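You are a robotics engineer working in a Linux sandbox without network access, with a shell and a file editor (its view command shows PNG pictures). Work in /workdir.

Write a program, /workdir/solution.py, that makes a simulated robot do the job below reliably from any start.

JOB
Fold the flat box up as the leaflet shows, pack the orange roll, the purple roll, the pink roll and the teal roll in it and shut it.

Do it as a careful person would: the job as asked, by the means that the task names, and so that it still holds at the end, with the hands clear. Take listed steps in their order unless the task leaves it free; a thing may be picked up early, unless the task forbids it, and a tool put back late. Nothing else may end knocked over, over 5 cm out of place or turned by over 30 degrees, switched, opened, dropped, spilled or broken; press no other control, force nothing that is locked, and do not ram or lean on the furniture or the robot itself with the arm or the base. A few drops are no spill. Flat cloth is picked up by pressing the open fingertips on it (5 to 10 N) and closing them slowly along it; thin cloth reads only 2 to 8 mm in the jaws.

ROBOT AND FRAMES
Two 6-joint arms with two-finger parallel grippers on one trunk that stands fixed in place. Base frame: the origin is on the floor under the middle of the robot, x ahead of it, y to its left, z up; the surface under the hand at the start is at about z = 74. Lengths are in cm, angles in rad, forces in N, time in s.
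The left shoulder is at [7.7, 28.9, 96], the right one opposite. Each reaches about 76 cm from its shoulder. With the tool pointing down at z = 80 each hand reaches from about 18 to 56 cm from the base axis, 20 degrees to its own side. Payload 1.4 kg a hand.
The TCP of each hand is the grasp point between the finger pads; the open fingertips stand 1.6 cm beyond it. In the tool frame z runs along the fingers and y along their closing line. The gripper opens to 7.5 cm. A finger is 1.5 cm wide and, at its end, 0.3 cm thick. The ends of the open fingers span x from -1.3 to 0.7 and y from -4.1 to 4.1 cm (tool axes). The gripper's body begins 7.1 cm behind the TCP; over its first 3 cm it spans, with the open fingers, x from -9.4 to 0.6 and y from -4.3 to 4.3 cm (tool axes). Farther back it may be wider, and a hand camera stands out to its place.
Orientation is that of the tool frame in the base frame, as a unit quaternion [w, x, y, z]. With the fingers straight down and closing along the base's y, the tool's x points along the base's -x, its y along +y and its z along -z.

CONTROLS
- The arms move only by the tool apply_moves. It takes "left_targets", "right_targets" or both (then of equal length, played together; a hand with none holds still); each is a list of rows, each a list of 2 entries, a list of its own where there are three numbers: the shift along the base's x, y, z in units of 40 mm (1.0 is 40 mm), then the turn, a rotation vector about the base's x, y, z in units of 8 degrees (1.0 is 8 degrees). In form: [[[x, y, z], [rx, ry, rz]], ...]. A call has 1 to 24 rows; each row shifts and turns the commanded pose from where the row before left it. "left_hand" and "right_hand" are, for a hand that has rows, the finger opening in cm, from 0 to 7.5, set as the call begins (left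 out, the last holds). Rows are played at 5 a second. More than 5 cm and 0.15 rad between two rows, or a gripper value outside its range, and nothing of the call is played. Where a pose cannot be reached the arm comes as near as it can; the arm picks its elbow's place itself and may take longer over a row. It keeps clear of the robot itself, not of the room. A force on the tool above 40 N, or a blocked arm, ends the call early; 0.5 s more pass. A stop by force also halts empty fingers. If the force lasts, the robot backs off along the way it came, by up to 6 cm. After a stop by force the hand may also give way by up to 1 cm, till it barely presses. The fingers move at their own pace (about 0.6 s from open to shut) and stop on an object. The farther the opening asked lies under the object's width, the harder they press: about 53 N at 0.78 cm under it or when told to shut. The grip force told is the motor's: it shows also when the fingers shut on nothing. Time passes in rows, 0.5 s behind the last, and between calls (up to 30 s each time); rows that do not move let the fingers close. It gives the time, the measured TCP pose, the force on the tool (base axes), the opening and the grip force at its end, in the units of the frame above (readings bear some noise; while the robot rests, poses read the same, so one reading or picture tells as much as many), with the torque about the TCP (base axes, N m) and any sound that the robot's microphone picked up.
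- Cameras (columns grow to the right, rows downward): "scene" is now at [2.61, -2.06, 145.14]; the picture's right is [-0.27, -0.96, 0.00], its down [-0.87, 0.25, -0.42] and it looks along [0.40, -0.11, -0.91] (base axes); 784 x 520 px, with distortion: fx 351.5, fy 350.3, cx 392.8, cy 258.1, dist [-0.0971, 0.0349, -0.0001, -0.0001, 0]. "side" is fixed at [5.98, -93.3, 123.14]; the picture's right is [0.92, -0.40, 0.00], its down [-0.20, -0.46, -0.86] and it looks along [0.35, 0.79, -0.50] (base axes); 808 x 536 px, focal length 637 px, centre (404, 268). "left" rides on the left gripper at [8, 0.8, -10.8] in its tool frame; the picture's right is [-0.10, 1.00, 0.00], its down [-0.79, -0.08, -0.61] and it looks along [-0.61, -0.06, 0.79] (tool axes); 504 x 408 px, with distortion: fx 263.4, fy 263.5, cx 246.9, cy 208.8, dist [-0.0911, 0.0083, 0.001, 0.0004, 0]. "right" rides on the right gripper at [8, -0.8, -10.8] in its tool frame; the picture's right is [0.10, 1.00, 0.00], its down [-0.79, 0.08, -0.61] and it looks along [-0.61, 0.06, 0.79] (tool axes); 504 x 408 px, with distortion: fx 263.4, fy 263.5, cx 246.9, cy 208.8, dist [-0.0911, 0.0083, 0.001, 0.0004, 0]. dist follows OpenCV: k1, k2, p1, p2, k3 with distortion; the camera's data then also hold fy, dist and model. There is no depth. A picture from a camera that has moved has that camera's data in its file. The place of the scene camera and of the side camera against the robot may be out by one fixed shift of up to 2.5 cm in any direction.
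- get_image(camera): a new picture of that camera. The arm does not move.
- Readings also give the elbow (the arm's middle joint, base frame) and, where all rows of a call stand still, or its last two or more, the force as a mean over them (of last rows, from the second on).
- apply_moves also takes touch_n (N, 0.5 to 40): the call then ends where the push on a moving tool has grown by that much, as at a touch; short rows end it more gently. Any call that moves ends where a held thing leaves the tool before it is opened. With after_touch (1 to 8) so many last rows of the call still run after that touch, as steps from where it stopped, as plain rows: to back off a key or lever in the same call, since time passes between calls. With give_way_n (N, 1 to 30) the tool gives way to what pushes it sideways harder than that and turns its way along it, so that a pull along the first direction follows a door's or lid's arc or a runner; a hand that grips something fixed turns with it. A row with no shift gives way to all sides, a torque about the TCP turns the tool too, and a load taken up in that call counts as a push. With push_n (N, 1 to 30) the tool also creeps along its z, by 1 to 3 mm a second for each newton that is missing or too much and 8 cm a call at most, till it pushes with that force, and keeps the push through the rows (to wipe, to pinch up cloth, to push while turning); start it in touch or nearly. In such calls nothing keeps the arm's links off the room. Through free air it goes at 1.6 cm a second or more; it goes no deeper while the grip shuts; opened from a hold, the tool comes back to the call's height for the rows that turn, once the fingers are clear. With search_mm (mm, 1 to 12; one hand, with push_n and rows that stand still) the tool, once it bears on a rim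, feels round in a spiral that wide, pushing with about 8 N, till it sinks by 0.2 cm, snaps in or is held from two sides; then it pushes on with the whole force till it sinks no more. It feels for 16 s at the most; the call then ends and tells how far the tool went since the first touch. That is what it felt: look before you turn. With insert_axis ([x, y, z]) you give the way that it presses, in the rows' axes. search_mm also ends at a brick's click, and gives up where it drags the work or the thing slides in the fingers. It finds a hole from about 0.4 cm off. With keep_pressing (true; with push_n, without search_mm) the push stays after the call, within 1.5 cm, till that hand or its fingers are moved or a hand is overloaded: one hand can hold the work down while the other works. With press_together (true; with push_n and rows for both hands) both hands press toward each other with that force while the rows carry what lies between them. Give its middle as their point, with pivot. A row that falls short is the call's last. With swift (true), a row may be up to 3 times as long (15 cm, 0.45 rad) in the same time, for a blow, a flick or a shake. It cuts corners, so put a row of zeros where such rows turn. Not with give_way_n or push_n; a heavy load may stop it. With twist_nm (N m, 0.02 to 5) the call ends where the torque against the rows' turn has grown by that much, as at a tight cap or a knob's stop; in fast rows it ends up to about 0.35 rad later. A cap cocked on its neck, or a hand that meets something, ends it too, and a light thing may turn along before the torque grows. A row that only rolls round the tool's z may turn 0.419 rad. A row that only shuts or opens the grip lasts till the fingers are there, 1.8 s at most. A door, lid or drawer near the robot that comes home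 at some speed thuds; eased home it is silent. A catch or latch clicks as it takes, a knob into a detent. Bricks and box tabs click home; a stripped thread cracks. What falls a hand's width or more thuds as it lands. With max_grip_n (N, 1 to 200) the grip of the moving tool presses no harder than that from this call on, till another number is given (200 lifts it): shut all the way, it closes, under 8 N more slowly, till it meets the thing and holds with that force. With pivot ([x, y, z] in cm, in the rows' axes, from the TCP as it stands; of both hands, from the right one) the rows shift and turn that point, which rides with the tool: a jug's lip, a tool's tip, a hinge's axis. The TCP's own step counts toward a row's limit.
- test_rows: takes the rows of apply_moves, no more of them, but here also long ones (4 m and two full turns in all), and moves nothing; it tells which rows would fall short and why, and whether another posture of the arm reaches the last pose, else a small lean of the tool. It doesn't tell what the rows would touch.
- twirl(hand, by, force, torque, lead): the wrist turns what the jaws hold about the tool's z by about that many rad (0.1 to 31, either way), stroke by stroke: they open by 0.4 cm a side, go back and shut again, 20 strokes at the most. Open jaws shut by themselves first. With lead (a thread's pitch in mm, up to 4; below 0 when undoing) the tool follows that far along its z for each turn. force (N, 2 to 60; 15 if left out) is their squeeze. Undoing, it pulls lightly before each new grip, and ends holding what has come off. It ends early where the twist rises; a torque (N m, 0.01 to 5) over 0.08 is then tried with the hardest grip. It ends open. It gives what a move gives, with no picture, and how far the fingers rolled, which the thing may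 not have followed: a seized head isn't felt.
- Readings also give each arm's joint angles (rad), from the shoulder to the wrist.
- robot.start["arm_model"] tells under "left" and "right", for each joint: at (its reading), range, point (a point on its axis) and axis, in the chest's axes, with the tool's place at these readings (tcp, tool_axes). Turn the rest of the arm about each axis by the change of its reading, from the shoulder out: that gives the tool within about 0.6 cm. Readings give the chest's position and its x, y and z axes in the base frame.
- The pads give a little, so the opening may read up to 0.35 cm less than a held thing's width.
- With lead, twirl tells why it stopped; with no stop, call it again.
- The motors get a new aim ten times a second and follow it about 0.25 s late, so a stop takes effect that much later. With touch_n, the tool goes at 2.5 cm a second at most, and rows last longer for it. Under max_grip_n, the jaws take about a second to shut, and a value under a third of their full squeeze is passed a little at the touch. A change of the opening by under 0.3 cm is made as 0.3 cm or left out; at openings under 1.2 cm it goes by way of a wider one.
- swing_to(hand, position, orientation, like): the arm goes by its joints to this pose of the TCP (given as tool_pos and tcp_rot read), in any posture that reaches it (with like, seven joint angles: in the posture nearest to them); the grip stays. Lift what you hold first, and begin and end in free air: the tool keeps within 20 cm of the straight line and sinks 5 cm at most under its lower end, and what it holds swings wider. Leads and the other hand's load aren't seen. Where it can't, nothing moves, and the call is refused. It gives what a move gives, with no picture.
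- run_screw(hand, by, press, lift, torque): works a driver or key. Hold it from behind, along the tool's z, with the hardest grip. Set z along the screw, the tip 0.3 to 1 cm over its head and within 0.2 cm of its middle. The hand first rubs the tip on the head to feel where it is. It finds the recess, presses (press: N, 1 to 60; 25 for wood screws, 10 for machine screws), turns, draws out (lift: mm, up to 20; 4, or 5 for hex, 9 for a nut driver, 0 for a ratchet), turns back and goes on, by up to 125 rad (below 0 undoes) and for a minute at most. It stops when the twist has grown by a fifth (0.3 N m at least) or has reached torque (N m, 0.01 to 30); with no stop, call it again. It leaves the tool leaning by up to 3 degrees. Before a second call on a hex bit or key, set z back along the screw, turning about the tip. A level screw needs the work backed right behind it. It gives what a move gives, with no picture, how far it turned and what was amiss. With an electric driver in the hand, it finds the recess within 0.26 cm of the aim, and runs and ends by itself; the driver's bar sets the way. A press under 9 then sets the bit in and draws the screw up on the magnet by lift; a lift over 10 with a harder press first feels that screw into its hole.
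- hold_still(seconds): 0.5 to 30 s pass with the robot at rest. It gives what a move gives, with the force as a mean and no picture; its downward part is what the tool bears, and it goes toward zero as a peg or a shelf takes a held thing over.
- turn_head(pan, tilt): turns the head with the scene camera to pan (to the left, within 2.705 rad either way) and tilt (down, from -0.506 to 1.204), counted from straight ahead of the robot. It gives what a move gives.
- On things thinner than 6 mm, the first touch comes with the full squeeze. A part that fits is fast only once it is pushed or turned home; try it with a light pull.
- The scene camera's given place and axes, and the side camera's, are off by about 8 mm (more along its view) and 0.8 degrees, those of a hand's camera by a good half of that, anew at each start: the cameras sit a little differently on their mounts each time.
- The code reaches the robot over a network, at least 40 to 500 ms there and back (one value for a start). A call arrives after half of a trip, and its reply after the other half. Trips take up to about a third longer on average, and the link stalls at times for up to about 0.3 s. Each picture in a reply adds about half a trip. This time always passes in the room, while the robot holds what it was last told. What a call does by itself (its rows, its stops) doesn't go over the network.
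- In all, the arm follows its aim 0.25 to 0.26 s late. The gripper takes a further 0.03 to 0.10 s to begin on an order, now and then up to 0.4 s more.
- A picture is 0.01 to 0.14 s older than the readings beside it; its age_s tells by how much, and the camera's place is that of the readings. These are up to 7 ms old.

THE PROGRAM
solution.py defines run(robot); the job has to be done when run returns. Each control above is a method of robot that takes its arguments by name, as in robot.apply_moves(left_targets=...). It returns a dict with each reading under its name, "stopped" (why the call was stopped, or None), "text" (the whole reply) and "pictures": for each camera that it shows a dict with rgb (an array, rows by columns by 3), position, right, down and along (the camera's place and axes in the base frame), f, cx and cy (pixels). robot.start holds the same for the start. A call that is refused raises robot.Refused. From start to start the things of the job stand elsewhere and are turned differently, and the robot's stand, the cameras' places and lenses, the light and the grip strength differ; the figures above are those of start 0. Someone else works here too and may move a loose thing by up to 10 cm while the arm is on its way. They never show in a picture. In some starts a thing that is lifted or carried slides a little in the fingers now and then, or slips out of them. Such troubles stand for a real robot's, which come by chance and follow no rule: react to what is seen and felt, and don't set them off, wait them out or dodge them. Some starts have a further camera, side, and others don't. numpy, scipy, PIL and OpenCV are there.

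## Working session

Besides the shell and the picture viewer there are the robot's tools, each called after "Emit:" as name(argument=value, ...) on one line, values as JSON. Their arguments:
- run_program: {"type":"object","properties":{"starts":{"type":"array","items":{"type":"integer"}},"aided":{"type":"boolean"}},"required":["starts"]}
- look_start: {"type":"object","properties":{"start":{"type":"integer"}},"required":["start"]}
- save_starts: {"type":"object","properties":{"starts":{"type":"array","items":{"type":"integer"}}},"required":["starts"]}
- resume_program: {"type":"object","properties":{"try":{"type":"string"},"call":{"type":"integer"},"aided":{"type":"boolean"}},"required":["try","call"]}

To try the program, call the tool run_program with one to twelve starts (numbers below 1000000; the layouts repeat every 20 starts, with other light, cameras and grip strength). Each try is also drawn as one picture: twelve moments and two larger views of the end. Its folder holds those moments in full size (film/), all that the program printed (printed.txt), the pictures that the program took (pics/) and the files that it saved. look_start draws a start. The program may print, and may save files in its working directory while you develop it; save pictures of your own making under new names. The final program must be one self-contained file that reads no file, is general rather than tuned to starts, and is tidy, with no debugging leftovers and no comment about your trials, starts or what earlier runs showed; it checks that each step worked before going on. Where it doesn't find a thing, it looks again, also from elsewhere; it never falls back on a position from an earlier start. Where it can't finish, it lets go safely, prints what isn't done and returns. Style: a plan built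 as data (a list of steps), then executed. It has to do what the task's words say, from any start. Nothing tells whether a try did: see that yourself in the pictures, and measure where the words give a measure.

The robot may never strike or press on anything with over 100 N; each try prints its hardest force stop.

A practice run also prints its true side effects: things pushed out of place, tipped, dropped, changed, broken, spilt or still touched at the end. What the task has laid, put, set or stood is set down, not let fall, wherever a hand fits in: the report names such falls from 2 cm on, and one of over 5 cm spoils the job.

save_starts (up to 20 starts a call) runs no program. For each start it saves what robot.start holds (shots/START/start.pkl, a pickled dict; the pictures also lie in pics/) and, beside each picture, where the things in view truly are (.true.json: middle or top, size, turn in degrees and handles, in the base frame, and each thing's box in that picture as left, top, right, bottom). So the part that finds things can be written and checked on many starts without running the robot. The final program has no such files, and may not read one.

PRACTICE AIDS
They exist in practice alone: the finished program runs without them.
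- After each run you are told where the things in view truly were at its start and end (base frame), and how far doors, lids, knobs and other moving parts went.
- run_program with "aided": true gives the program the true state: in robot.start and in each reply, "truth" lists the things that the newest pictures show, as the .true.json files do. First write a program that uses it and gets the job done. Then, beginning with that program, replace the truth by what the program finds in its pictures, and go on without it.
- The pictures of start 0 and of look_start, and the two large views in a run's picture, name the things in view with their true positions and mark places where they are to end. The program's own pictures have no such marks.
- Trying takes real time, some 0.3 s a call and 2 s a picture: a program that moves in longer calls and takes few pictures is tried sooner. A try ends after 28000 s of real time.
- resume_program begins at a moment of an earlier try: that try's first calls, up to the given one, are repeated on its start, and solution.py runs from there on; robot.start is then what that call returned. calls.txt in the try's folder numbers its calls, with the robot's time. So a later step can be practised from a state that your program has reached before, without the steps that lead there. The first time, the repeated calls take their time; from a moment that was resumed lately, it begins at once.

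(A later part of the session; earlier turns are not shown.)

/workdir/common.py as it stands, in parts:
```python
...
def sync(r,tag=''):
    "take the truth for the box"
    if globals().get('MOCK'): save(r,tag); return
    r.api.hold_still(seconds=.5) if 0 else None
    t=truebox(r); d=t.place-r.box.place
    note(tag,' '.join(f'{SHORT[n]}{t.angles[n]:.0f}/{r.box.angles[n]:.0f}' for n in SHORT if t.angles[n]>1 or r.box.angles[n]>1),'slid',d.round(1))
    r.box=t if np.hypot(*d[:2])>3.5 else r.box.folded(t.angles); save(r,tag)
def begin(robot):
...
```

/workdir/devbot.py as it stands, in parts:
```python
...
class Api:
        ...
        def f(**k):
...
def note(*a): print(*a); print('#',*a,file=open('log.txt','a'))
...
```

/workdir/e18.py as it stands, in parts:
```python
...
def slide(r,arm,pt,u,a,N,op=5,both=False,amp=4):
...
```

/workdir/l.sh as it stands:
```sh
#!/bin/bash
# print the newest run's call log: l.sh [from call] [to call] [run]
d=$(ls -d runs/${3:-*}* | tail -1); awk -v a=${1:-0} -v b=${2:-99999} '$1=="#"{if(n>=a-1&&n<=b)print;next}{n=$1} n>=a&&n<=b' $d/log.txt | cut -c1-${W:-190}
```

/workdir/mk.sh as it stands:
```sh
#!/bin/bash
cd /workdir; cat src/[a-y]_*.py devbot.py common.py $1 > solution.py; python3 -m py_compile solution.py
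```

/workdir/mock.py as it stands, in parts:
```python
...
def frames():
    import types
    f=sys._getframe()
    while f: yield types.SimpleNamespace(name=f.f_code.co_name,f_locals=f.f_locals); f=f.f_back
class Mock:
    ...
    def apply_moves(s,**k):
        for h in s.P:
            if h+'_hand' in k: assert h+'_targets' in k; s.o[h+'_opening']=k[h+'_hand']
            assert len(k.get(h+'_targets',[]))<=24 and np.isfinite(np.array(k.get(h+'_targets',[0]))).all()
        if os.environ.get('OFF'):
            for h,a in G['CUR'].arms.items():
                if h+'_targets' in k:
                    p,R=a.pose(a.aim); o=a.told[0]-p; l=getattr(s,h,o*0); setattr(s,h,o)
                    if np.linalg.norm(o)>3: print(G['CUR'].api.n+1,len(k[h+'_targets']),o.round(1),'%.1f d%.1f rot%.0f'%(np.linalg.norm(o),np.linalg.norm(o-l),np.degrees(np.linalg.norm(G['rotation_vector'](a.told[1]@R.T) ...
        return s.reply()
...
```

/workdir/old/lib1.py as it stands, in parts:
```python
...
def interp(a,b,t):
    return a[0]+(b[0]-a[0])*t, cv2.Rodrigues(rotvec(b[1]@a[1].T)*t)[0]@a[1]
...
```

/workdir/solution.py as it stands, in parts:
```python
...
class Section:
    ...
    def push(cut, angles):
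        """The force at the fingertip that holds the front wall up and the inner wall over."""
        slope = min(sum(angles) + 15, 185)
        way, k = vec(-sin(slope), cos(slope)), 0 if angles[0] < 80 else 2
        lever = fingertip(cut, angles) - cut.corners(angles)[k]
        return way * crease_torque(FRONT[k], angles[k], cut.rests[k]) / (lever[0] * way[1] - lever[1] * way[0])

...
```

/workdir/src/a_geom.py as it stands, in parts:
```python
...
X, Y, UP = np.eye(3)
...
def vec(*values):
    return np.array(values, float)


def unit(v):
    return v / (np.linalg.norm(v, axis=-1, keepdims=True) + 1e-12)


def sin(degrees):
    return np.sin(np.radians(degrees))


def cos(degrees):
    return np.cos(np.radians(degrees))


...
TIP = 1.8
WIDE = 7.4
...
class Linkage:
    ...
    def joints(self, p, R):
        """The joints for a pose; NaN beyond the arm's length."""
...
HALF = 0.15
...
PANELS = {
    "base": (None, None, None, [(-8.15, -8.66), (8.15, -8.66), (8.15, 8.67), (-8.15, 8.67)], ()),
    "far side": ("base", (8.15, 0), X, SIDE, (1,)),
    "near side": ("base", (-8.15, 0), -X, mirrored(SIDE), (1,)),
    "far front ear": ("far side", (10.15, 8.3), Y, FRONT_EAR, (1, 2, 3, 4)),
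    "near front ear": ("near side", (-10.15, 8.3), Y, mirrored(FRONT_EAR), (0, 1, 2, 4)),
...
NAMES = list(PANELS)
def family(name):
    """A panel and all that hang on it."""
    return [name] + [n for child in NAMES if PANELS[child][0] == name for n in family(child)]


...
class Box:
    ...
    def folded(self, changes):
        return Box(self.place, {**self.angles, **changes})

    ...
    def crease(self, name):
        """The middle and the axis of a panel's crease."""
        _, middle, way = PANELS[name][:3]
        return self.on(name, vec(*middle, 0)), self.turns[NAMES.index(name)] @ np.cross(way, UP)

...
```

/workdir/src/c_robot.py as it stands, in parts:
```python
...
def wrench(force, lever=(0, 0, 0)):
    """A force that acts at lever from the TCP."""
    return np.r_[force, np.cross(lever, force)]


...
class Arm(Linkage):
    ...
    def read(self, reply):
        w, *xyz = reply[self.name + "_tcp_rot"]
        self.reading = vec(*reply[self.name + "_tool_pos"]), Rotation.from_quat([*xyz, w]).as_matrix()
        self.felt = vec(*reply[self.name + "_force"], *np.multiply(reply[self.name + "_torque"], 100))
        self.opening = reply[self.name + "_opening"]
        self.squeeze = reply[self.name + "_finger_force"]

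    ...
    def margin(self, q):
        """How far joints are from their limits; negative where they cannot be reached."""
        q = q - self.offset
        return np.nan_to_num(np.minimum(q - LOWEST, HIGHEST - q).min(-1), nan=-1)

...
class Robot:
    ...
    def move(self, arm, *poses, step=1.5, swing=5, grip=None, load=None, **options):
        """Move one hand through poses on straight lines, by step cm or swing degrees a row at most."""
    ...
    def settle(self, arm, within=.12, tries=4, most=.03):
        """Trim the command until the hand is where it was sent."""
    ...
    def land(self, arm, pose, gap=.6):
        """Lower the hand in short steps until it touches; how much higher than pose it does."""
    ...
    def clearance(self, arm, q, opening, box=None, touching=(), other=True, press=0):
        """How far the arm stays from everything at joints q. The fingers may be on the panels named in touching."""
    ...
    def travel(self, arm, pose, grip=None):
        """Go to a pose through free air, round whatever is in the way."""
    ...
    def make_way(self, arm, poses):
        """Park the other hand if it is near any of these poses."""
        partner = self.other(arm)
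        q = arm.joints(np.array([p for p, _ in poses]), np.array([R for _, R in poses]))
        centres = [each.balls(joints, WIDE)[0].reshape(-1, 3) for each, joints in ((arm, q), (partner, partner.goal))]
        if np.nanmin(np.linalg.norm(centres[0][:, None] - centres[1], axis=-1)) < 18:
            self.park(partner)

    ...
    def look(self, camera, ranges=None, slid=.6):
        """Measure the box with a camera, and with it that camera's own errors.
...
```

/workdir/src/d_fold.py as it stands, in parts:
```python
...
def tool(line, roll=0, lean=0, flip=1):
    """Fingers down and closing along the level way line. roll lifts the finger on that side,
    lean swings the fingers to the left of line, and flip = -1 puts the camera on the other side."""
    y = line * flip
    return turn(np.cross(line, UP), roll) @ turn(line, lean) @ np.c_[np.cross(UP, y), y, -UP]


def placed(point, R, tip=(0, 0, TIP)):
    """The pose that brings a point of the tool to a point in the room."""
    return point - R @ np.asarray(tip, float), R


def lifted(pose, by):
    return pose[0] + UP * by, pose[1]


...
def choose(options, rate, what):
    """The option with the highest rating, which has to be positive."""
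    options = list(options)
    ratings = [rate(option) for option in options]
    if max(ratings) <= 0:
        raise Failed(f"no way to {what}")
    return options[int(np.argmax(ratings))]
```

```bash
cd /workdir && ./l.sh 250 320
```

```text
253 travel:725 R12 e-0.2,0.0,-0.3 r0,0,0 F2,1,-1 T-2,4,-2 o2.4g0 | fs76 ns76 ffe80 nfe80 fbe78 nbe79 wt18 iw-1 B34.7,-15.2,-9.0
254 land:651 R10 e-0.1,-0.1,0.0 r0,1,-1 F-1,0,2 T-8,6,-3 o0.0g46 | 
255 land:657 R2 e-0.1,-0.1,-0.1 r0,1,-1 F0,0,2 T-3,1,2 o0.0g46 | 
256 land:657 R2 e-0.1,0.0,-0.1 r0,1,-1 F0,1,2 T-5,6,-1 o0.0g45 | 
257 land:657 R2 e-0.1,0.0,0.0 r0,0,-1 F0,0,2 T-5,0,-3 o0.0g45 | 
258 land:657 R2 e-0.1,0.0,0.0 r0,0,-1 F0,0,1 T-5,6,-1 o0.0g46 | 
259 land:657 R2 e-0.1,0.0,0.1 r0,0,-1 F-1,0,2 T-9,2,0 o0.0g45 | 
260 land:657 R2 e0.0,0.1,0.3 r1,0,0 F0,-1,5 T-4,6,-2 o0.0g45 | 
261 land:657 R2 e0.0,0.3,0.5 r1,0,0 F-1,-1,6 T-2,3,0 o0.0g45 | 
262 land:657 R2 e0.0,0.4,0.7 r1,0,0 F-1,-1,6 T-3,1,-2 o0.0g45 | 
263 brace:1079 R4 e0.3,0.2,0.1 r1,0,0 F3,2,7 T11,-4,2 o0.0g45 | 
264 brace:1079 R4 e0.3,0.3,0.1 r1,0,0 F3,2,11 T13,-4,5 o0.0g45 | 
265 travel:725 L20 e-0.3,0.0,0.0 r0,0,0 F-3,1,1 T8,-1,-6 o6.0g0 | 
267 take_edge:983 L5 e0.0,0.1,0.2 r0,0,0 F0,1,2 T-4,3,-5 o3.3g0 | 
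268 land:651 L5 e-0.1,0.1,0.2 r0,1,0 F-3,2,0 T-3,9,0 o3.3g0 | 
269 land:657 L2 e0.2,0.0,0.3 r0,0,0 F-2,2,1 T1,4,-5 o3.3g0 | 
270 land:657 L2 e0.4,-0.1,0.3 r0,0,0 F-2,2,2 T-2,2,-5 o3.3g0 | 
271 land:657 L2 e0.5,-0.2,0.5 r0,-1,0 F-2,0,1 T-2,5,-1 o3.3g0 | 
272 land:657 L2 e0.4,-0.2,0.4 r0,-1,0 F0,1,1 T-3,5,-2 o3.3g0 | 
273 land:657 L2 e0.4,-0.1,0.4 r0,0,0 F1,0,2 T-2,2,-2 o3.3g0 | 
274 land:657 L2 e0.4,-0.1,0.5 r0,0,0 F2,1,6 T6,3,-5 o3.3g0 | 
275 take_edge:993 L5 e0.3,0.2,-0.2 r0,0,1 F1,0,-1 T-3,-2,1 o1.3g0 | fw2 wt20 iw2
276 take_edge:993 L3 e0.3,0.1,-0.2 r0,0,0 F4,-1,-1 T-1,-2,3 o1.3g0 | 
277 take_edge:993 L4 e0.2,-0.6,1.2 r-2,0,0 F-2,1,-1 T-15,-1,-6 o0.2g59 | fw8 wt40 iw13 B34.8,-14.8,-10.0
278 take_edge:993 L4 e0.3,-0.2,0.7 r-1,0,0 F0,2,-1 T-10,-2,-14 o0.2g59 | fw11 iw12
279 steer:1002 L5 e0.3,0.1,0.0 r0,-1,0 F1,2,-3 T-1,-1,-9 o0.2g59 | fw18 wt36 iw10
280 steer:1002 L4 e-0.1,0.3,0.0 r0,0,0 F-4,5,-2 T0,-3,-7 o0.2g59 | fw32 wt30 iw6
281 steer:1002 L5 e-0.3,0.6,0.0 r1,0,0 F-6,6,-2 T5,-22,-9 o0.2g59 | fw40 wt26 iw4 bw1
282 steer:1002 L4 e-0.1,0.7,0.1 r1,0,0 F-4,6,-1 T2,-10,-12 o0.2g59 | fw50 wt24 iw3
283 steer:1002 L5 e-0.2,0.9,0.0 r2,0,-1 F-6,8,-1 T8,-22,-7 o0.2g59 | fw59 wt22
284 steer:1002 L5 e-0.1,-0.2,-0.1 r0,0,0 F-6,7,-1 T0,2,-11 o0.2g59 | fs75 ns74 ffe82 nfe82 fw69 wt20 bw0 B34.8,-16.7,-9.0
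285 steer:1002 L4 e0.6,-1.4,-0.2 r-2,-2,0 F6,-5,-1 T4,-3,19 o0.2g59 | ffe80 nfe80 fw53 wt26 iw6 B34.4,-17.3,-9.0
286 steer:1002 L5 e0.6,-1.5,0.0 r-3,-1,0 F4,-4,-2 T-6,4,11 o0.2g60 | fw45 iw8 B34.4,-16.9,-10.0
287 raise_front:1199 L4 e0.4,-1.0,0.0 r-2,-1,0 F5,-4,-1 T-6,2,1 o3.0g0 | fw34 wt20 iw4
288 raise_front:1200 L4 e-0.1,-0.6,0.1 r-1,0,0 F-1,-1,-2 T-3,0,3 o3.0g0 | 
# raised fs75/76 ns74/75 ffe80/81 nfe80/79 fbe78/78 nbe78/79 fw34/46 wt20/18 iw4/10 slid [-0.7 -3.  -2.9]
# roll left 0 0 1
289 travel:725 L5 e0.3,0.0,-0.1 r0,0,0 F4,-3,0 T-3,6,1 o4.5g0 | 
290 roll_front:1241 L6 e0.1,0.2,0.2 r0,0,0 F0,0,2 T0,4,3 o4.5g0 | 
# [70.  24.9 20. ]
291 roll_front:1247 L17 e0.3,-1.3,-0.5 r-2,-1,0 F-5,5,1 T-1,-4,-3 o4.5g0 |  B34.3,-17.8,-10.0
# [85.  24.9 22. ]
292 roll_front:1247 L6 e0.2,-1.7,-2.0 r-2,-1,0 F-5,4,0 T2,-5,-6 o4.5g0 | fw25 wt18 B34.0,-19.5,-10.0
# [85. 35. 30.]
293 roll_front:1247 L4 e-0.3,-0.6,-2.6 r0,0,0 F-4,2,1 T0,2,-1 o4.5g0 | fw18 wt15 iw2 B33.8,-20.0,-8.0
294 settle:647 L2 e-0.5,0.1,-2.1 r2,1,1 F2,-3,-1 T-4,0,-2 o4.5g0 | fw25
295 settle:647 L2 e-0.2,0.0,-0.2 r1,0,1 F0,0,-2 T-6,-3,-3 o4.5g0 | 
# [78. 45. 42.]
296 roll_front:1247 L4 e-0.7,2.1,-1.1 r5,1,1 F-1,0,0 T-5,3,4 o4.5g0 | 
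297 settle:647 L2 e-0.4,1.6,-0.9 r4,0,1 F-2,2,-1 T4,3,4 o4.5g0 | 
298 settle:647 L2 e0.3,0.1,0.1 r0,0,1 F-2,1,-1 T6,4,1 o4.5g0 | 
# [76. 50. 58.]
299 roll_front:1247 L4 e-0.6,0.9,-1.4 r2,2,1 F-1,0,1 T-3,4,3 o4.5g0 | 
300 settle:647 L2 e-0.4,0.7,-1.0 r2,1,1 F-1,1,-2 T-1,0,1 o4.5g0 | 
301 settle:647 L2 e-0.1,0.4,-0.6 r1,1,1 F-1,2,-1 T-2,3,3 o4.5g0 | 
302 settle:647 L2 e0.2,0.1,-0.8 r1,0,1 F5,-3,0 T-3,8,1 o4.5g0 | 
# [76. 52. 74.]
303 roll_front:1247 L5 e-0.1,0.8,-1.0 r1,1,0 F-4,4,2 T2,-4,-5 o2.4g0 |  B33.8,-20.4,-8.0
304 settle:647 L2 e0.1,0.1,-1.3 r0,0,0 F6,-3,0 T2,1,-4 o2.4g0 | fw24
305 settle:647 L2 e-0.1,0.1,-1.3 r1,0,0 F5,-3,-1 T-2,-4,-3 o2.4g0 | 
306 settle:647 L2 e-0.4,0.3,-0.8 r1,1,0 F2,-1,-2 T-3,-1,-3 o2.4g0 | 
# [78. 56. 86.]
307 roll_front:1247 L4 e-0.7,0.5,-1.0 r2,2,0 F0,0,3 T-6,1,3 o2.0g3 | fw16 wt23 iw6 B33.5,-20.7,-8.0
308 settle:647 L2 e-0.6,0.5,-1.1 r2,1,0 F2,0,0 T-2,0,1 o2.1g3 | fw13
309 settle:647 L2 e-0.4,0.3,-1.1 r1,1,0 F5,-3,0 T0,7,2 o2.1g3 | 
310 settle:647 L2 e-0.6,0.5,-0.7 r1,1,0 F-1,2,-1 T4,-2,-1 o2.4g0 | fw20 wt19 iw3 B33.4,-20.7,-9.0
# [84. 66. 92.]
311 roll_front:1247 L4 e-0.5,0.1,0.0 r1,1,0 F0,1,2 T6,-2,5 o2.1g2 | fw18 iw4
312 roll_front:1247 L4 e-0.3,0.6,-1.2 r1,1,0 F2,-2,4 T-10,6,8 o2.1g3 | fw3 wt28 iw9
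# [90. 90. 90.]
313 roll_front:1247 L4 e-0.4,0.3,0.0 r0,1,0 F1,1,4 T-19,-12,6 o1.4g7 | fw0 wt33 iw17
314 roll_front:1247 L3 e-0.1,-0.1,0.0 r0,0,0 F5,-3,5 T-16,20,-5 o1.4g8 | 
315 roll_front:1250 L6 e0.0,-0.6,0.9 r-1,0,0 F0,-2,4 T-15,15,1 o0.2g17 | wt45 iw42 B33.7,-20.0,-9.0
317 roll_front:1252 L4 e0.0,-0.6,1.0 r-1,0,0 F0,-1,2 T-11,8,1 o0.2g17 | 
318 roll_front:1253 L4 e0.3,-0.4,0.9 r-1,-1,0 F0,0,1 T0,4,0 o3.0g0 | fw11 wt23 iw21 B33.6,-20.9,-9.0
319 roll_front:1254 L7 e0.3,-0.3,-0.3 r0,-1,0 F-1,-1,-2 T-4,-1,-3 o3.0g0 | 
# rolled fs75/90 ns74/90 ffe80/90 nfe79/90 fbe78/78 nbe78/78 fw11/90 wt23/90 iw21/90 slid [-1.5 -7.  -1.9]
```

```bash
cd /workdir && cp -r src old/src_ctx8
cat > src/e_roll.py <<'E'


# ---------------------------------------------------------------- folding a panel off the table

CREASE_YIELD = 1.25      # N cm for each cm of crease
CREASE_LENGTH = {name: 3.5 if "ear" in name else 15 if "wing" in name else 14.4 if name == "flap" else 16 for name in NAMES}
WIDTH = {"far side": 3.92, "near side": 3.92, "front wall": 3.89, "wall top": .68, "inner wall": 3.71,
         "back wall": 3.92, "lid": 16.27, "flap": 3.1, "far wing": 3.1, "near wing": 3.1}


def springs_back_to(angle):
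    return np.maximum(.6 * (angle - 13), 0)


def crease_torque(name, angle, rest):
    return CREASE_YIELD * CREASE_LENGTH[name] * np.clip((angle - rest) / (15 + rest / 1.5), -1, 1)


def heading(degrees):
    return vec(cos(degrees), sin(degrees))


def cross(a, b):
    return a[0] * b[1] - a[1] * b[0]


class Section:
    """A hand in a cut across a chain of panels. Points are (out, up) from the first crease, which lies on the table."""

    def __init__(self, robot, arm, chain, along, lean, flip):
        self.robot, self.arm, self.chain = robot, arm, chain
        self.along, self.lean, self.flip = along, lean, flip
        self.widths = np.array([WIDTH[name] for name in chain])
        self.rim = (.6, .45) if chain == ["front wall"] else (0, -HALF)
        self.aim()

    def aim(self):
        middle, self.axis = self.robot.box.crease(self.chain[0])
        self.axis = unit(self.axis * [1, 1, 0])
        self.middle, self.out = middle + self.axis * self.along, np.cross(UP, self.axis)
        self.rests = np.array([self.robot.box.angles[name] for name in self.chain])

    def point(self, out, up):
        return self.middle + self.out * out + UP * up

    def pose(self, point, roll, side=0, back=0):
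        """The hand with its fingertips' line through point, which lies side cm outward of the jaws' middle."""
        R = tool(self.out, roll, self.lean, self.flip)
        corner = .55 * np.sign(self.lean * self.flip)
        return placed(self.point(*(point + back * heading(roll + 90))), R, (corner, self.flip * side, TIP))

    def load(self, pose, point, force, twist=0):
        """A force (out, up) at a point, and a torque that folds."""
        return wrench(self.out * force[0] + UP * force[1], self.point(*point) - pose[0]) + np.r_[0, 0, 0, self.axis * twist]

    def bent(self, total):
        """The creases' angles where they share alike in raising the last panel to this angle."""
        return self.rests + (total - self.rests.sum()) / len(self.chain)

    def corners(self, angles):
        slopes = np.cumsum(angles)
        return np.cumsum(np.c_[np.r_[0, self.widths * cos(slopes)], np.r_[0, self.widths * sin(slopes)]], 0)

    def edge(self, angles):
        """The outer rim of the last panel's edge."""
        return self.corners(angles)[-1] + self.rim[0] * heading(sum(angles)) + self.rim[1] * heading(sum(angles) + 90)

    def grip(self, total, inset, depth, steepest=90):
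        """With the thumb inset from the crease and the other finger depth past the edge: the roll, the opening and
        the thumb's place. None where the hand cannot get the panel this far."""
        roll, way = 0, heading(total)
        for _ in range(2):
            thumb = vec(-inset, HALF + .28 * sin(np.clip(roll, 0, steepest)))
            edge = self.edge(self.bent(total)) - thumb
            roll = np.degrees(np.arctan2(*edge[::-1]) - np.arcsin(min(1, depth / np.linalg.norm(edge))))
            if total - roll > 90:
                roll = np.degrees(np.arctan2(*(edge - depth * way)[::-1]))
        if roll > steepest > total - 62:
            return None
        roll = min(roll, steepest)
        if edge @ heading(roll) < .45:
            return None
        return roll, edge @ heading(roll) if total - roll < 90 else cross(edge, way) / sin(total - roll), thumb

    def room(self, poses, opening, press=5, also=()):
        """For each pose how well the arm takes it; negative if it does not."""
        q = self.arm.joints(np.array([p for p, _ in poses]), np.array([R for _, R in poses]))
        touching = [PANELS[self.chain[0]][0]] + family(self.chain[0]) + list(also)
        return np.minimum(self.arm.margin(q) * 10 - .5, self.robot.clearance(self.arm, q, opening, None, touching, False, press) - .3)


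def sections(robot, chain, alongs=(0, -1.5, 1.5, -3, 3), leans=(0, -10, 10, -20, 20, -30, 30)):
    return [Section(robot, arm, chain, along, lean, flip)
            for arm in robot.arms.values() for along in alongs for lean in leans for flip in (1, -1)]


def fold(robot, chain, most):
    """Fold a panel some way toward the angle most: a thumb presses behind its crease while the other finger
    carries its edge up and then, if the edge comes free to slide, pushes its face over."""
    press, inward = 24, 2
    model = sections(robot, chain, (0,), (0,))[0]
    rest, width = model.rests.sum(), model.widths.sum()
    depth = np.clip(model.edge(model.rests)[1], 0, .4 * width)
    inset = next(d for d in np.arange(width + .9, 0, -.05) if model.grip(rest, d, depth)[1] < 6.6)
    first, opening, thumb = model.grip(rest, inset, depth)
    first -= 1.5
    rolls = np.r_[first, np.arange(38, first, -5.)[::-1]]

    def pose(cut, roll, opening, thumb, back=0):
        return cut.pose(thumb, roll, -opening / 2, back)

    def rate(cut):
        poses = [pose(cut, first, opening, thumb, 7)] + [pose(cut, roll, opening, thumb) for roll in rolls]
        rooms = np.minimum.accumulate(cut.room(poses, WIDE, press))[1:]
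        cut.steepest, room = rolls[rooms > 0].max(initial=0), rooms[rolls >= 25][0]
        return room if room < 0 else min(room, 1.5) + cut.steepest / 12 - abs(cut.lean) / 45 - abs(cut.along) / 20

    cut = choose(sections(robot, chain), rate, f"fold the {chain[-1]}")
    arm = cut.arm
    note("fold", chain, arm.name, cut.along, cut.lean, cut.flip, cut.steepest, f"rest {rest:.0f} inset {inset:.1f} depth {depth:.1f}")
    robot.make_way(arm, [pose(cut, first, opening, thumb, 7), pose(cut, cut.steepest, opening, thumb)])
    robot.travel(arm, pose(cut, first, opening, thumb, 7), WIDE)
    robot.look(arm.name)
    cut.aim()
    robot.move(arm, pose(cut, first, opening + .3, thumb, 1.2), step=1, wait=1)
    robot.settle(arm, .25)
    cut.middle += UP * robot.land(arm, pose(cut, first, opening + .3, thumb))
    down = pose(cut, first, opening, thumb)
    robot.move(arm, down, load=cut.load(down, thumb, (0, -2)), grip=opening - .1, squeeze=20, wait=3)
    for share in (.5, 1):
        robot.move(arm, load=cut.load(down, thumb, (0, -press * share)), wait=3)
    reached = total = rest
    while True:
        roll, opening, thumb = cut.grip(total, inset, depth, cut.steepest)
        slant, goal = total - roll, pose(cut, first if total == rest else roll, opening, thumb)
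        stuck = slant < 45
        lift = crease_torque(chain[0], cut.bent(total)[0], cut.rests[0]) / width + 1
        twist = stuck * (total > rest) * opening * (lift - 10 * sin(slant)) / cos(slant)
        robot.move(arm, goal, swing=3.1, load=cut.load(goal, thumb, (-inward, -press), twist), wait=1 + 2 * (total == rest),
                   grip=opening - (1.3 if stuck else .15), squeeze=10 if stuck else 22)
        wider = arm.opening - opening
        note(f"total {total:.0f} roll {roll:.0f} opening {opening:.2f} wider {wider:.2f} inset {inset:.2f}")
        if wider < -.9 if stuck else wider > .6:
            break
        inset += stuck * wider / cos(roll)
        reached = total
        ahead = [t for t in np.minimum(total + vec(10, 7, 4), most) if t > total + 1 and cut.grip(t, inset, depth, cut.steepest)]
        if not ahead or inset < .2:
            break
        total = ahead[0]
    rests = np.maximum(cut.rests, springs_back_to(cut.bent(reached if rest > 10 else min(reached, 45))))
    roll = np.clip(roll, 12, 25)
    back = pose(cut, roll, WIDE, thumb)
    robot.move(arm, back, swing=7, load=cut.load(back, thumb, (0, -.7 * press)), grip=WIDE, wait=2)
    robot.move(arm, load=cut.load(back, thumb, (0, -1)), wait=3)
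    robot.move(arm, lifted(back, 5), step=1.2)
    robot.box = robot.box.folded(dict(zip(chain, rests)))
E
cat > src/g_front.py <<'E'


FRONT = ["front wall", "wall top", "inner wall"]
E
cat > e26.py <<'E'
RESUME="041"
def upto(r,chain,most,want,n=4):
    for k in range(n):
        if sum(r.box.angles[c] for c in chain)>want: break
        fold(r,chain,most); sync(r,'fold')
def run(robot):
    r,R,L=begin(robot)
    upto(r,['far side'],160,80)
    upto(r,['flap'],168,88)
E
./mk.sh e26.py; grep -n "==" runs/041*/printed.txt | head; time python3 mock.py 18 41 | cut -c1-150
```

```text
9:== dragged: call 25
12:== grip: call 41
fold ['far side'] right 0 0 -1 38.0 rest 0 inset 2.7 depth 0.0
total 0 roll -3 opening 6.60 wider -1.30 inset 2.67
== fold: call 56
fold ['far side'] right 0 0 -1 38.0 rest 0 inset 2.7 depth 0.0
total 0 roll -3 opening 6.60 wider -1.30 inset 2.67
== fold: call 71
fold ['far side'] right 0 0 -1 38.0 rest 0 inset 2.7 depth 0.0
total 0 roll -3 opening 6.60 wider -1.30 inset 2.67
== fold: call 86
fold ['far side'] right 0 0 -1 38.0 rest 0 inset 2.7 depth 0.0
total 0 roll -3 opening 6.60 wider -1.30 inset 2.67
== fold: call 101
fold ['flap'] right 0 0 -1 38.0 rest 0 inset 3.5 depth 0.0
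total 0 roll -3 opening 6.56 wider -1.30 inset 3.45
== fold: call 116
fold ['flap'] right 0 0 -1 38.0 rest 0 inset 3.5 depth 0.0
total 0 roll -3 opening 6.56 wider -1.30 inset 3.45
== fold: call 131
fold ['flap'] right 0 0 -1 38.0 rest 0 inset 3.5 depth 0.0
total 0 roll -3 opening 6.56 wider -1.30 inset 3.45
== fold: call 146
fold ['flap'] right 0 0 -1 38.0 rest 0 inset 3.5 depth 0.0
total 0 roll -3 opening 6.56 wider -1.30 inset 3.45
== fold: call 161
real	0m11.083s
user	0m16.477s
sys	0m1.157s
```

```bash
cd /workdir && python3 - <<'E'
s=open('mock.py').read()
s=s.replace("s.o[h+'_opening']=k[h+'_hand']\n","s.o[h+'_opening']=next((f.f_locals['opening'] for f in frames() if f.name=='fold' and 'stuck' in f.f_locals and 'back' not in f.f_locals),k[h+'_hand'])\n")
open('mock.py','w').write(s)
E
time python3 mock.py 18 25 | cut -c1-150
```

```text
fold ['far side'] right 0 0 -1 38.0 rest 0 inset 2.7 depth 0.0
total 0 roll -3 opening 6.60 wider 0.00 inset 2.67
total 10 roll 3 opening 6.57 wider 0.00 inset 2.67
total 20 roll 9 opening 6.48 wider 0.00 inset 2.67
total 30 roll 15 opening 6.35 wider 0.00 inset 2.67
total 40 roll 20 opening 6.16 wider 0.00 inset 2.67
total 50 roll 26 opening 5.92 wider 0.00 inset 2.67
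total 60 roll 32 opening 5.63 wider 0.00 inset 2.67
total 67 roll 37 opening 5.41 wider 0.00 inset 2.67
== fold: call 47
fold ['far side'] right 0 0 -1 38.0 rest 19 inset 2.9 depth 1.1
total 19 roll -1 opening 6.60 wider 0.00 inset 2.87
total 29 roll 4 opening 6.46 wider 0.00 inset 2.87
total 39 roll 9 opening 6.28 wider 0.00 inset 2.87
total 49 roll 15 opening 6.04 wider 0.00 inset 2.87
total 59 roll 20 opening 5.74 wider 0.00 inset 2.87
total 69 roll 25 opening 5.40 wider 0.00 inset 2.87
total 79 roll 30 opening 5.02 wider 0.00 inset 2.87
total 89 roll 35 opening 4.59 wider 0.00 inset 2.87
total 93 roll 38 opening 4.41 wider 0.00 inset 2.87
total 103 roll 38 opening 3.84 wider 0.00 inset 2.87
total 113 roll 38 opening 3.21 wider 0.00 inset 2.87
total 123 roll 38 opening 2.54 wider 0.00 inset 2.87
total 133 roll 38 opening 2.03 wider 0.00 inset 2.87
total 143 roll 38 opening 1.67 wider 0.00 inset 2.87
total 153 roll 38 opening 1.28 wider 0.00 inset 2.87
== fold: call 76
fold ['flap'] right 0 0 -1 38.0 rest 0 inset 3.5 depth 0.0
total 0 roll -3 opening 6.56 wider 0.00 inset 3.45
total 10 roll 2 opening 6.53 wider 0.00 inset 3.45
total 20 roll 7 opening 6.46 wider 0.00 inset 3.45
total 30 roll 11 opening 6.33 wider 0.00 inset 3.45
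total 40 roll 16 opening 6.15 wider 0.00 inset 3.45
total 50 roll 20 opening 5.92 wider 0.00 inset 3.45
total 60 roll 25 opening 5.64 wider 0.00 inset 3.45
total 70 roll 29 opening 5.31 wider 0.00 inset 3.45
total 80 roll 33 opening 4.95 wider 0.00 inset 3.45
total 90 roll 38 opening 4.55 wider 0.00 inset 3.45
total 100 roll 38 opening 4.11 wider 0.00 inset 3.45
total 110 roll 38 opening 3.62 wider 0.00 inset 3.45
total 120 roll 38 opening 3.10 wider 0.00 inset 3.45
total 130 roll 38 opening 2.59 wider 0.00 inset 3.45
total 140 roll 38 opening 2.17 wider 0.00 inset 3.45
total 150 roll 38 opening 1.72 wider 0.00 inset 3.45
total 160 roll 38 opening 1.21 wider 0.00 inset 3.45
total 168 roll 38 opening 0.72 wider 0.00 inset 3.45
== fold: call 108
fold ['flap'] right 0 0 -1 38.0 rest 19 inset 3.6 depth 0.9
total 19 roll -1 opening 6.56 wider 0.00 inset 3.60
total 29 roll 3 opening 6.43 wider 0.00 inset 3.60
total 39 roll 7 opening 6.26 wider 0.00 inset 3.60
total 49 roll 11 opening 6.03 wider 0.00 inset 3.60
total 59 roll 15 opening 5.75 wider 0.00 inset 3.60
total 69 roll 19 opening 5.42 wider 0.00 inset 3.60
total 79 roll 23 opening 5.05 wider 0.00 inset 3.60
total 89 roll 26 opening 4.64 wider 0.00 inset 3.60
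total 99 roll 29 opening 4.20 wider 0.00 inset 3.60
total 109 roll 31 opening 3.71 wider 0.00 inset 3.60
total 119 roll 33 opening 3.20 wider 0.00 inset 3.60
total 129 roll 33 opening 2.76 wider 0.00 inset 3.60
total 139 roll 32 opening 2.37 wider 0.00 inset 3.60
total 149 roll 29 opening 2.02 wider 0.00 inset 3.60
total 159 roll 23 opening 1.71 wider 0.00 inset 3.60
total 168 roll 14 opening 1.50 wider 0.00 inset 3.60
== fold: call 138
real	0m6.019s
user	0m8.837s
sys	0m0.678s
```

```bash
cd /workdir && cat >> devbot.py <<'E'
def trace(*a): print('#',*a,file=open('log.txt','a'))
E
python3 - <<'E'
s=open('src/e_roll.py').read()
s=s.replace('''        note(f"total''','''        trace(f"total''')
s=s.replace('''    first -= 1.5
''','''    first, most = first - 1.5, most if depth > .6 else 70
''')
open('src/e_roll.py','w').write(s)
E
cat > e26.py <<'E'
RESUME="041"
def upto(r,chain,most,want,n=4):
    for k in range(n):
        if sum(r.box.angles[c] for c in chain)>want: break
        fold(r,chain,most); sync(r,'fold')
def run(robot):
    r,R,L=begin(robot)
    upto(r,['far side'],160,80,3)
    upto(r,['flap'],168,88,3)
E
./mk.sh e26.py; python3 mock.py 18 25 | cut -c1-150
```

```text
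fold ['far side'] right 0 0 -1 38.0 rest 0 inset 2.7 depth 0.0
== fold: call 47
fold ['far side'] right 0 0 -1 38.0 rest 19 inset 2.9 depth 1.1
== fold: call 76
fold ['flap'] right 0 0 -1 38.0 rest 0 inset 3.5 depth 0.0
== fold: call 98
fold ['flap'] right 0 0 -1 38.0 rest 19 inset 3.6 depth 0.9
== fold: call 128
```

Emit:
resume_program(try="041", call=25, aided=true)

```text
refused: try: one of 041_start18, 042_start18, 043_start18, 044_start18, 045_start18, 046_start18, 047_start18, 048_start18, 049_start18, 050_start18, 051_start18, 052_start18
```

Emit:
resume_program(try="041_start18", call=25, aided=true)

```text
start 18: the program ran to its end; ended at 258 s after 131 calls; force stops 0; side effects: none; picture: runs/053_start18/film.png
truly, at the start (base frame, cm): flat box middle [39.5, -10.4, 74.1], turned 173.0 degrees; orange roll middle [35.6, 22.7, 75.5], turned -141.0 degrees; flat box inside top [39.4, -10.5, 74.3], turned 173.0 degrees; purple roll middle [35.4, 14.1, 75.5], turned -106.0 degrees; pink roll middle [44.2, 22.6, 75.5], turned -71.0 degrees; teal roll middle [44.0, 14.0, 75.5], turned -36.0 degrees; flat box right side middle [29.4, -9.2, 74.1], turned to 0.0 degrees (shut 90.0, open 0.0); flat box right front ear middle [30.7, 1.5, 74.1], turned to 0.0 degrees (shut 90.0, open 0.0); label roll tray middle [39.8, 18.4, 74.6], turned -91.0 degrees; flat box right back ear middle [28.2, -19.7, 74.1], turned to 0.0 degrees (shut 90.0, open 0.0); flat box front wall middle [40.7, 0.2, 74.1], turned to -0.0 degrees (shut 90.0, open 0.0); flat box wall top middle [40.9, 2.5, 74.1], turned to 0.0 degrees (shut 90.0, open 0.0); flat box back wall middle [38.2, -20.9, 74.1], turned to -0.0 degrees (shut 90.0, open 0.0); flat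 box inner wall middle [41.2, 4.7, 74.1], turned to 0.0 degrees (shut 90.0, open 0.0); flat box right lid wing middle [27.9, -30.2, 74.1], turned to 0.0 degrees (shut 90.0, open 0.0); flat box left side middle [49.5, -11.5, 74.1], turned to 0.0 degrees (shut 90.0, open 0.0)
truly, at the end (base frame, cm): flat box middle [36.4, -15.0, 74.2], turned 173.0 degrees; orange roll middle [35.6, 22.7, 75.5], turned -141.0 degrees; flat box inside top [36.4, -15.2, 74.3], turned 173.0 degrees; purple roll middle [35.4, 14.1, 75.5], turned -106.0 degrees; pink roll middle [44.2, 22.6, 75.5], turned -71.0 degrees; teal roll middle [44.0, 14.0, 75.5], turned -36.0 degrees; flat box lid flap middle [32.6, -44.7, 75.2], turned to 44.3 degrees (shut 90.0, open 0.0); flat box lid middle [33.8, -35.6, 74.1], turned to 0.0 degrees (shut 90.0, open 0.0); flat box left lid wing middle [42.8, -37.0, 74.2], turned to 0.1 degrees (shut 90.0, open 0.0); flat box right lid wing middle [24.6, -34.6, 74.2], turned to 0.1 degrees (shut 90.0, open 0.0); flat box back wall middle [35.0, -25.5, 74.2], turned to -0.0 degrees (shut 90.0, open 0.0); flat box left back ear middle [44.5, -26.7, 75.5], turned to 0.0 degrees (shut 90.0, open 0.0); flat box right back ear middle [25.1, -24.2, 74.2], turned to 0.1 degrees (shut 90.0, open 0.0); flat box left side middle [45.9, -16.2, 75.5], turned to 44.1 degrees (shut 90.0, open 0.0); flat box right side middle [26.4, -13.7, 74.2], turned to 0.0 degrees (shut 90.0, open 0.0); label roll tray middle [39.8, 18.4, 74.6], turned -91.0 degrees
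truly, parts that move: flat box right side turns from 90 (shut) to 0 (open) degrees: 0 at the start, 0 to 0 on the way, 0 at the end; flat box right front ear turns from 90 (shut) to 0 (open) degrees: 0 at the start, 0 to 0 on the way, 0 at the end; flat box right back ear turns from 90 (shut) to 0 (open) degrees: 0 at the start, 0 to 0.1 on the way, 0.1 at the end; flat box front wall turns from 90 (shut) to 0 (open) degrees: -0 at the start, -0 to -0 on the way, 0 at the end; flat box wall top turns from 90 (shut) to 0 (open) degrees: 0 at the start, 0 to 0 on the way, -0 at the end; flat box back wall turns from 90 (shut) to 0 (open) degrees: -0 at the start, -0 to 0.1 on the way, -0 at the end; flat box inner wall turns from 90 (shut) to 0 (open) degrees: 0 at the start, 0 to 0 on the way, -0 at the end; flat box right lid wing turns from 90 (shut) to 0 (open) degrees: 0 at the start, 0 to 0.1 on the way, 0.1 at the end
fold ['far side'] right 0 0 -1 38.0 rest 0 inset 2.7 depth 0.0
fold fs6/4 slid [-0.3 -0.4 -2.1]
== fold: call 45
fold ['far side'] right 0 0 -1 38.0 rest 6 inset 2.7 depth 0.2
fold fs33/19 slid [-0.6 -0.3 -1.7]
== fold: call 71
fold ['far side'] right 0 0 -1 38.0 rest 33 inset 3.1 depth 1.6
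fold fs44/36 slid [-1.1 -0.4 -0.9]
== fold: call 92
fold ['flap'] right 0 0 -1 38.0 rest 0 inset 3.5 depth 0.0
fold fs44/43 flap10/10 slid [-0.6 -1.  -1.1]
== fold: call 113
fold ['flap'] right 0 0 -1 38.0 rest 10 inset 3.5 depth 0.4
fold fs44/44 flap36/19 slid [-0.4 -0.9 -1.3]
== fold: call 136
fold ['flap'] right 0 0 -1 38.0 rest 36 inset 3.9 depth 1.2
fold fs44/44 flap44/35 slid [-0.4 -0.7 -1.5]
== fold: call 156
```

```bash
cd /workdir && ./l.sh 34 92 | grep -v "land:\|settle:\|travel:" | sed 's/^\([0-9]*\) fold:[0-9]*/\1/' | cut -c1-130
```

```text
36 R4 e0.6,0.4,0.0 r1,-1,0 F5,3,1 T-1,-8,-1 o6.5g0 | 
37 R4 e0.7,0.3,0.2 r1,-2,0 F2,1,10 T-4,-32,6 o6.4g0 | 
38 R4 e0.8,0.4,0.6 r1,-2,0 F3,0,24 T-9,60,4 o6.4g0 | 
39 R4 e0.5,0.3,0.5 r0,-2,0 F2,0,23 T-12,54,-7 o6.3g8 | 
# total 0 roll -3 opening 6.60 wider -0.32 inset 2.67
40 R4 e0.4,0.3,0.4 r1,-1,0 F4,1,24 T2,91,5 o6.2g12 | fs11
# total 10 roll 3 opening 6.25 wider -0.01 inset 2.35
41 R3 e0.6,0.4,0.5 r1,-1,0 F5,1,24 T1,87,7 o6.2g8 | fs20
# total 20 roll 9 opening 6.16 wider 0.00 inset 2.34
42 R3 e0.1,0.3,0.2 r1,-1,0 F3,1,23 T5,40,7 o4.9g0 | fs6
# total 30 roll 15 opening 6.03 wider -1.15 inset 2.34
43 R3 e0.5,0.1,0.2 r-1,-1,0 F-1,0,19 T9,46,-13 o7.3g0 | 
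44 R4 e0.2,-0.1,-0.3 r-1,0,0 F-3,-1,3 T6,6,-6 o7.4g0 | 
45 R5 e0.4,-0.1,0.1 r0,-1,0 F0,0,-2 T2,-4,-4 o7.4g0 | 
# fold fs6/4 slid [-0.3 -0.4 -2.1]
# fold ['far side'] right 0 0 -1 38.0 rest 6 inset 2.7 depth 0.2
48 R7 e-0.2,0.2,-0.1 r0,0,0 F1,0,2 T-2,1,3 o7.4g0 | 
58 R4 e0.3,0.1,0.0 r0,-1,0 F4,1,1 T-8,-1,5 o6.4g0 | 
59 R4 e0.2,0.0,0.1 r0,-1,0 F2,1,11 T-2,27,4 o6.4g0 | 
60 R4 e0.3,0.1,0.6 r0,-1,0 F1,0,24 T-4,72,4 o6.4g0 | 
61 R4 e0.4,0.3,0.6 r1,-1,0 F5,2,25 T-3,71,-1 o6.4g13 | 
# total 6 roll -1 opening 6.58 wider -0.22 inset 2.67
62 R4 e0.3,0.2,0.6 r1,-1,0 F4,1,25 T7,82,8 o6.4g10 | fs14
# total 16 roll 5 opening 6.30 wider 0.06 inset 2.45
63 R3 e0.4,0.2,0.6 r1,-1,0 F4,0,25 T8,84,5 o6.2g11 | fs24
# total 26 roll 10 opening 6.25 wider -0.01 inset 2.51
64 R3 e0.4,0.1,0.6 r1,-1,0 F4,0,24 T10,74,5 o6.1g10 | fs34
# total 36 roll 16 opening 6.08 wider 0.00 inset 2.50
65 R3 e0.4,0.0,0.6 r1,-1,0 F3,0,24 T9,59,6 o5.9g7 | fs44
# total 46 roll 22 opening 5.87 wider 0.05 inset 2.50
66 R3 e0.5,0.0,0.6 r1,-1,0 F4,0,24 T6,36,7 o5.7g9 | fs54
# total 56 roll 28 opening 5.66 wider 0.02 inset 2.56
67 R3 e0.6,0.0,0.7 r1,-1,0 F5,0,22 T-2,8,11 o5.4g8 | fs63
# total 66 roll 34 opening 5.37 wider -0.01 inset 2.58
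68 R2 e0.7,0.0,0.8 r1,-2,0 F5,-1,23 T9,7,3 o5.2g8 | fs68
# total 70 roll 37 opening 5.22 wider 0.02 inset 2.56
69 R4 e0.5,-0.1,0.4 r0,-1,-1 F-2,0,21 T12,43,-14 o7.4g0 | fs33
70 R4 e0.1,-0.2,-0.2 r-1,0,0 F-2,0,6 T2,13,-6 o7.4g0 | 
71 R5 e0.3,0.1,0.0 r0,-1,0 F-1,0,-2 T1,0,-2 o7.4g0 | 
# fold fs33/19 slid [-0.6 -0.3 -1.7]
# fold ['far side'] right 0 0 -1 38.0 rest 33 inset 3.1 depth 1.6
74 R7 e-0.2,0.1,-0.1 r0,0,0 F0,0,0 T-6,4,-7 o7.4g0 | 
82 R4 e0.0,0.2,0.0 r1,0,0 F2,1,0 T-1,-2,0 o6.4g0 | 
83 R4 e0.0,0.2,0.2 r1,0,0 F2,1,10 T1,40,-6 o6.4g0 | 
84 R4 e0.2,0.3,0.7 r1,-1,0 F3,2,24 T-8,79,1 o6.4g0 | fs34
85 R4 e0.2,0.4,0.6 r1,-1,0 F1,0,23 T-3,45,1 o6.3g10 | 
# total 33 roll 2 opening 6.57 wider -0.25 inset 3.12
86 R4 e0.2,0.4,0.6 r1,-1,0 F4,0,24 T6,44,6 o5.7g10 | fs46 B36.7,-14.9,-8.0
# total 43 roll 8 opening 6.11 wider -0.43 inset 2.87
87 R3 e0.0,0.3,0.6 r1,0,0 F4,-1,24 T11,33,2 o5.2g9 | fs57
# total 53 roll 14 opening 5.45 wider -0.29 inset 2.44
88 R4 e0.0,0.4,0.7 r1,0,0 F4,0,25 T11,27,1 o4.5g8 | fs67 B36.4,-14.8,-7.0
# total 63 roll 20 opening 4.91 wider -0.39 inset 2.14
89 R4 e-0.5,0.3,0.4 r1,1,0 F4,0,24 T-2,13,0 o3.4g1 | fs90
# total 73 roll 28 opening 4.28 wider -0.84 inset 1.73
90 R4 e-0.2,0.2,0.4 r0,0,0 F-3,0,22 T11,55,-17 o7.4g0 | fs44
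91 R4 e-0.5,0.0,-0.2 r-1,1,0 F-4,0,6 T9,25,-9 o7.4g0 | 
92 R5 e0.3,0.3,0.0 r1,0,0 F0,0,-2 T4,-4,-2 o7.4g0 | 
# fold fs44/36 slid [-1.1 -0.4 -0.9]
# fold ['flap'] right 0 0 -1 38.0 rest 0 inset 3.5 depth 0.0
```

```bash
cd /workdir && ./l.sh 103 156 | grep -v "land:\|settle:\|travel:" | sed 's/^\([0-9]*\) fold:[0-9]*/\1/' | cut -c1-130 | awk '/^#/{printf " %s\n",$0;next}{printf "\n%s",$0}' | grep -v "^$" | grep total
```

```text
106 R4 e0.3,-0.4,0.1 r-3,-1,0 F2,0,22 T9,-1,1 o6.2g8 |  # total 0 roll -3 opening 6.56 wider -0.32 inset 3.45
107 R4 e0.3,-0.2,0.0 r-1,-1,0 F2,-4,24 T91,-2,6 o6.2g7 | flap9 # total 10 roll 2 opening 6.22 wider -0.02 inset 3.13
108 R3 e0.3,-0.1,0.0 r-1,-1,0 F1,-3,22 T88,-1,5 o6.1g12 | flap19 # total 20 roll 7 opening 6.13 wider -0.01 inset 3.12
109 R3 e0.4,-0.1,0.0 r0,-1,0 F2,-3,23 T81,-2,-1 o6.0g7 | flap28 # total 30 roll 12 opening 5.99 wider 0.01 inset 3.11
110 R3 e0.3,0.3,-0.2 r0,-2,0 F1,-2,22 T47,-3,2 o4.6g0 | flap10 # total 40 roll 16 opening 5.83 wider -1.19 inset 3.12
127 R4 e0.3,-0.4,0.2 r-1,-1,0 F3,-3,23 T71,-5,-7 o6.2g12 |  # total 10 roll -1 opening 6.57 wider -0.41 inset 3.50
128 R4 e0.3,-0.1,0.2 r0,-1,0 F1,-4,24 T83,-7,4 o6.1g8 | flap21 # total 20 roll 3 opening 6.09 wider 0.03 inset 3.09
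129 R3 e0.3,-0.2,0.1 r0,-1,0 F2,-3,24 T77,2,6 o6.0g8 | flap31 # total 30 roll 8 opening 6.00 wider -0.04 inset 3.12
130 R3 e0.1,0.0,0.1 r0,-1,0 F1,-2,23 T71,1,4 o5.8g6 | flap41 # total 40 roll 13 opening 5.79 wider 0.01 inset 3.08
131 R3 e0.4,-0.1,0.2 r-1,-1,0 F2,-2,23 T44,-2,5 o5.6g6 | flap52 # total 50 roll 17 opening 5.58 wider -0.02 inset 3.09
132 R3 e0.0,-0.2,0.2 r-1,0,0 F0,-2,30 T36,-17,-2 o5.2g9 | flap63 # total 60 roll 22 opening 5.30 wider -0.06 inset 3.07
133 R3 e0.2,-0.1,0.3 r-1,0,0 F0,-1,30 T11,-24,1 o4.8g9 | flap75 # total 70 roll 27 opening 4.93 wider -0.09 inset 3.01
151 R4 e0.2,0.0,0.4 r0,-1,0 F0,-3,24 T54,-26,7 o6.4g12 |  # total 36 roll 3 opening 6.56 wider -0.20 inset 3.90
152 R3 e0.2,0.3,0.2 r1,-1,0 F1,-3,24 T37,-4,-2 o5.3g4 | flap62 # total 46 roll 7 opening 6.15 wider -0.87 inset 3.70
153 R3 e0.3,1.4,0.1 r4,-1,0 F2,-2,25 T62,-3,3 o3.9g0 | flap92 # total 56 roll 12 opening 5.06 wider -1.18 inset 2.82
```

```bash
cd /workdir && python3 - <<'E'
s=open('src/e_roll.py').read()
a=s.index('    def grip(self'); b=s.index('    def room(self')
s=s[:a]+'''    def grip(self, total, inset, depth, steepest=90):
        """The roll, the opening and the thumb's place that hold the panel at an angle; None if there are none.

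        The thumb stands inset from the crease. The edge sticks depth up the other pad until the panel slants
        enough to let it slide.
        """
        roll, way, deep = 0, heading(total), .38 * self.widths.sum()

        def roll_for(depth):
            roll = np.degrees(np.arctan2(*edge[::-1]) - np.arcsin(min(1, depth / np.linalg.norm(edge))))
            return roll if total - roll < 90 else np.degrees(np.arctan2(*(edge - depth * way)[::-1]))

        for _ in range(2):
            thumb = vec(-inset, HALF + .28 * sin(np.clip(roll, 0, steepest)))
            edge = self.edge(self.bent(total)) - thumb
            roll = roll_for(np.interp(total - roll_for(depth), (SLIDES, SLIDES + 25), (depth, deep)))
        if roll > steepest > total - SLIDES or edge @ heading(min(roll, steepest)) < .45:
            return None
        roll = min(roll, steepest)
        return roll, edge @ heading(roll) if total - roll < 90 else cross(edge, way) / sin(total - roll), thumb

'''+s[b:]
s=s.replace('''CREASE_YIELD = 1.25 ''','''SLIDES = 48              # the slant between a panel and a pad from which its edge slides
CREASE_YIELD = 1.25 ''')
s=s.replace("press, inward = 24, 2","press, inward = 24, 3")
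s=s.replace("0, .4 * width)","0, .38 * width)")
s=s.replace("    first, most = first - 1.5, most if depth > .6 else 70\n","    first -= 1.5\n")
a=s.index('        stuck = slant < 45'); b=s.index('        wider = arm')
s=s[:a]+'''        stuck = slant < (30 if depth > .6 else 36)
        squeeze = 14 if not stuck else 10 if slant < 18 else 8
        lift = crease_torque(chain[0], cut.bent(total)[0], cut.rests[0]) / width + 1
        twist = stuck * (total > rest) * opening * (lift - squeeze * sin(slant)) / cos(slant)
        robot.move(arm, goal, swing=3.1, load=cut.load(goal, thumb, (-inward, -press), twist), wait=1 + 2 * (total == rest),
                   grip=opening - (1.3 if stuck else .12), squeeze=squeeze)
'''+s[b:]
s=s.replace("springs_back_to(cut.bent(reached if rest > 10 else min(reached, 45)))","springs_back_to(cut.bent(reached))")
open('src/e_roll.py','w').write(s)
E
cat > e26.py <<'E'
RESUME="053"
def upto(r,chain,most,want,n=4):
    for k in range(n):
        if sum(r.box.angles[c] for c in chain)>want: break
        fold(r,chain,most); sync(r,'fold')
def run(robot):
    r,R,L=begin(robot)
    upto(r,['far side'],160,80,2)
    upto(r,['flap'],168,88,2)
    upto(r,['near side'],160,80,4)
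    upto(r,['far wing'],168,88,3)
E
./mk.sh e26.py; rm -f /tmp/mock/log.txt; python3 mock.py 18 156 | cut -c1-150; grep total /tmp/mock/log.txt | cut -d' ' -f3,5,7 | tr '\n' ';'
```

```text
fold ['far side'] right 0 0 -1 38.0 rest 44 inset 3.4 depth 1.5
== fold: call 183
fold ['flap'] right 0 0 -1 38.0 rest 44 inset 4.0 depth 1.2
== fold: call 211
fold ['near side'] right 0 10 1 38.0 rest 0 inset 2.7 depth 0.0
== fold: call 234
fold ['near side'] right 0 0 1 38.0 rest 32 inset 3.1 depth 1.5
== fold: call 262
fold ['far wing'] right 0 0 1 38.0 rest -0 inset 3.5 depth 0.0
== fold: call 295
44 8 6.58;54 13 6.29;64 18 5.95;74 22 5.56;84 26 5.11;94 30 4.63;104 34 4.09;114 37 3.52;124 38 2.87;134 38 2.36;144 38 1.94;154 35 1.52;158 32 1.38;44 6 6.49;54 10 6.23;64 13 5.91;74 17 5.55;84 19 5.14;94 22 4.69;104 24 4.21;114 25 3.69;124 25 3.35;134 24 3.02;144 21 2.71;154 17 2.44;164 12 2.24;168 9 2.18;0 -3 6.60;10 3 6.57;20 9 6.48;30 15 6.35;40 20 6.16;50 26 5.92;60 32 5.63;67 37 5.41;32 3 6.59;42 8 6.38;52 13 6.11;62 18 5.79;72 22 5.42;82 27 5.00;92 31 4.53;102 35 4.03;112 38 3.46;122 38 2.79;132 38 2.24;142 38 1.86;152 38 1.44;156 38 1.25;-0 -3 6.56;10 2 6.53;20 7 6.46;30 11 6.33;40 16 6.15;50 20 5.92;60 24 5.64;70 29 5.32;80 33 4.95;90 35 4.54;100 35 4.09;110 35 3.58;120 32 3.01;130 29 2.66;140 27 2.33;150 24 2.03;160 18 1.78;168 12 1.63;
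```

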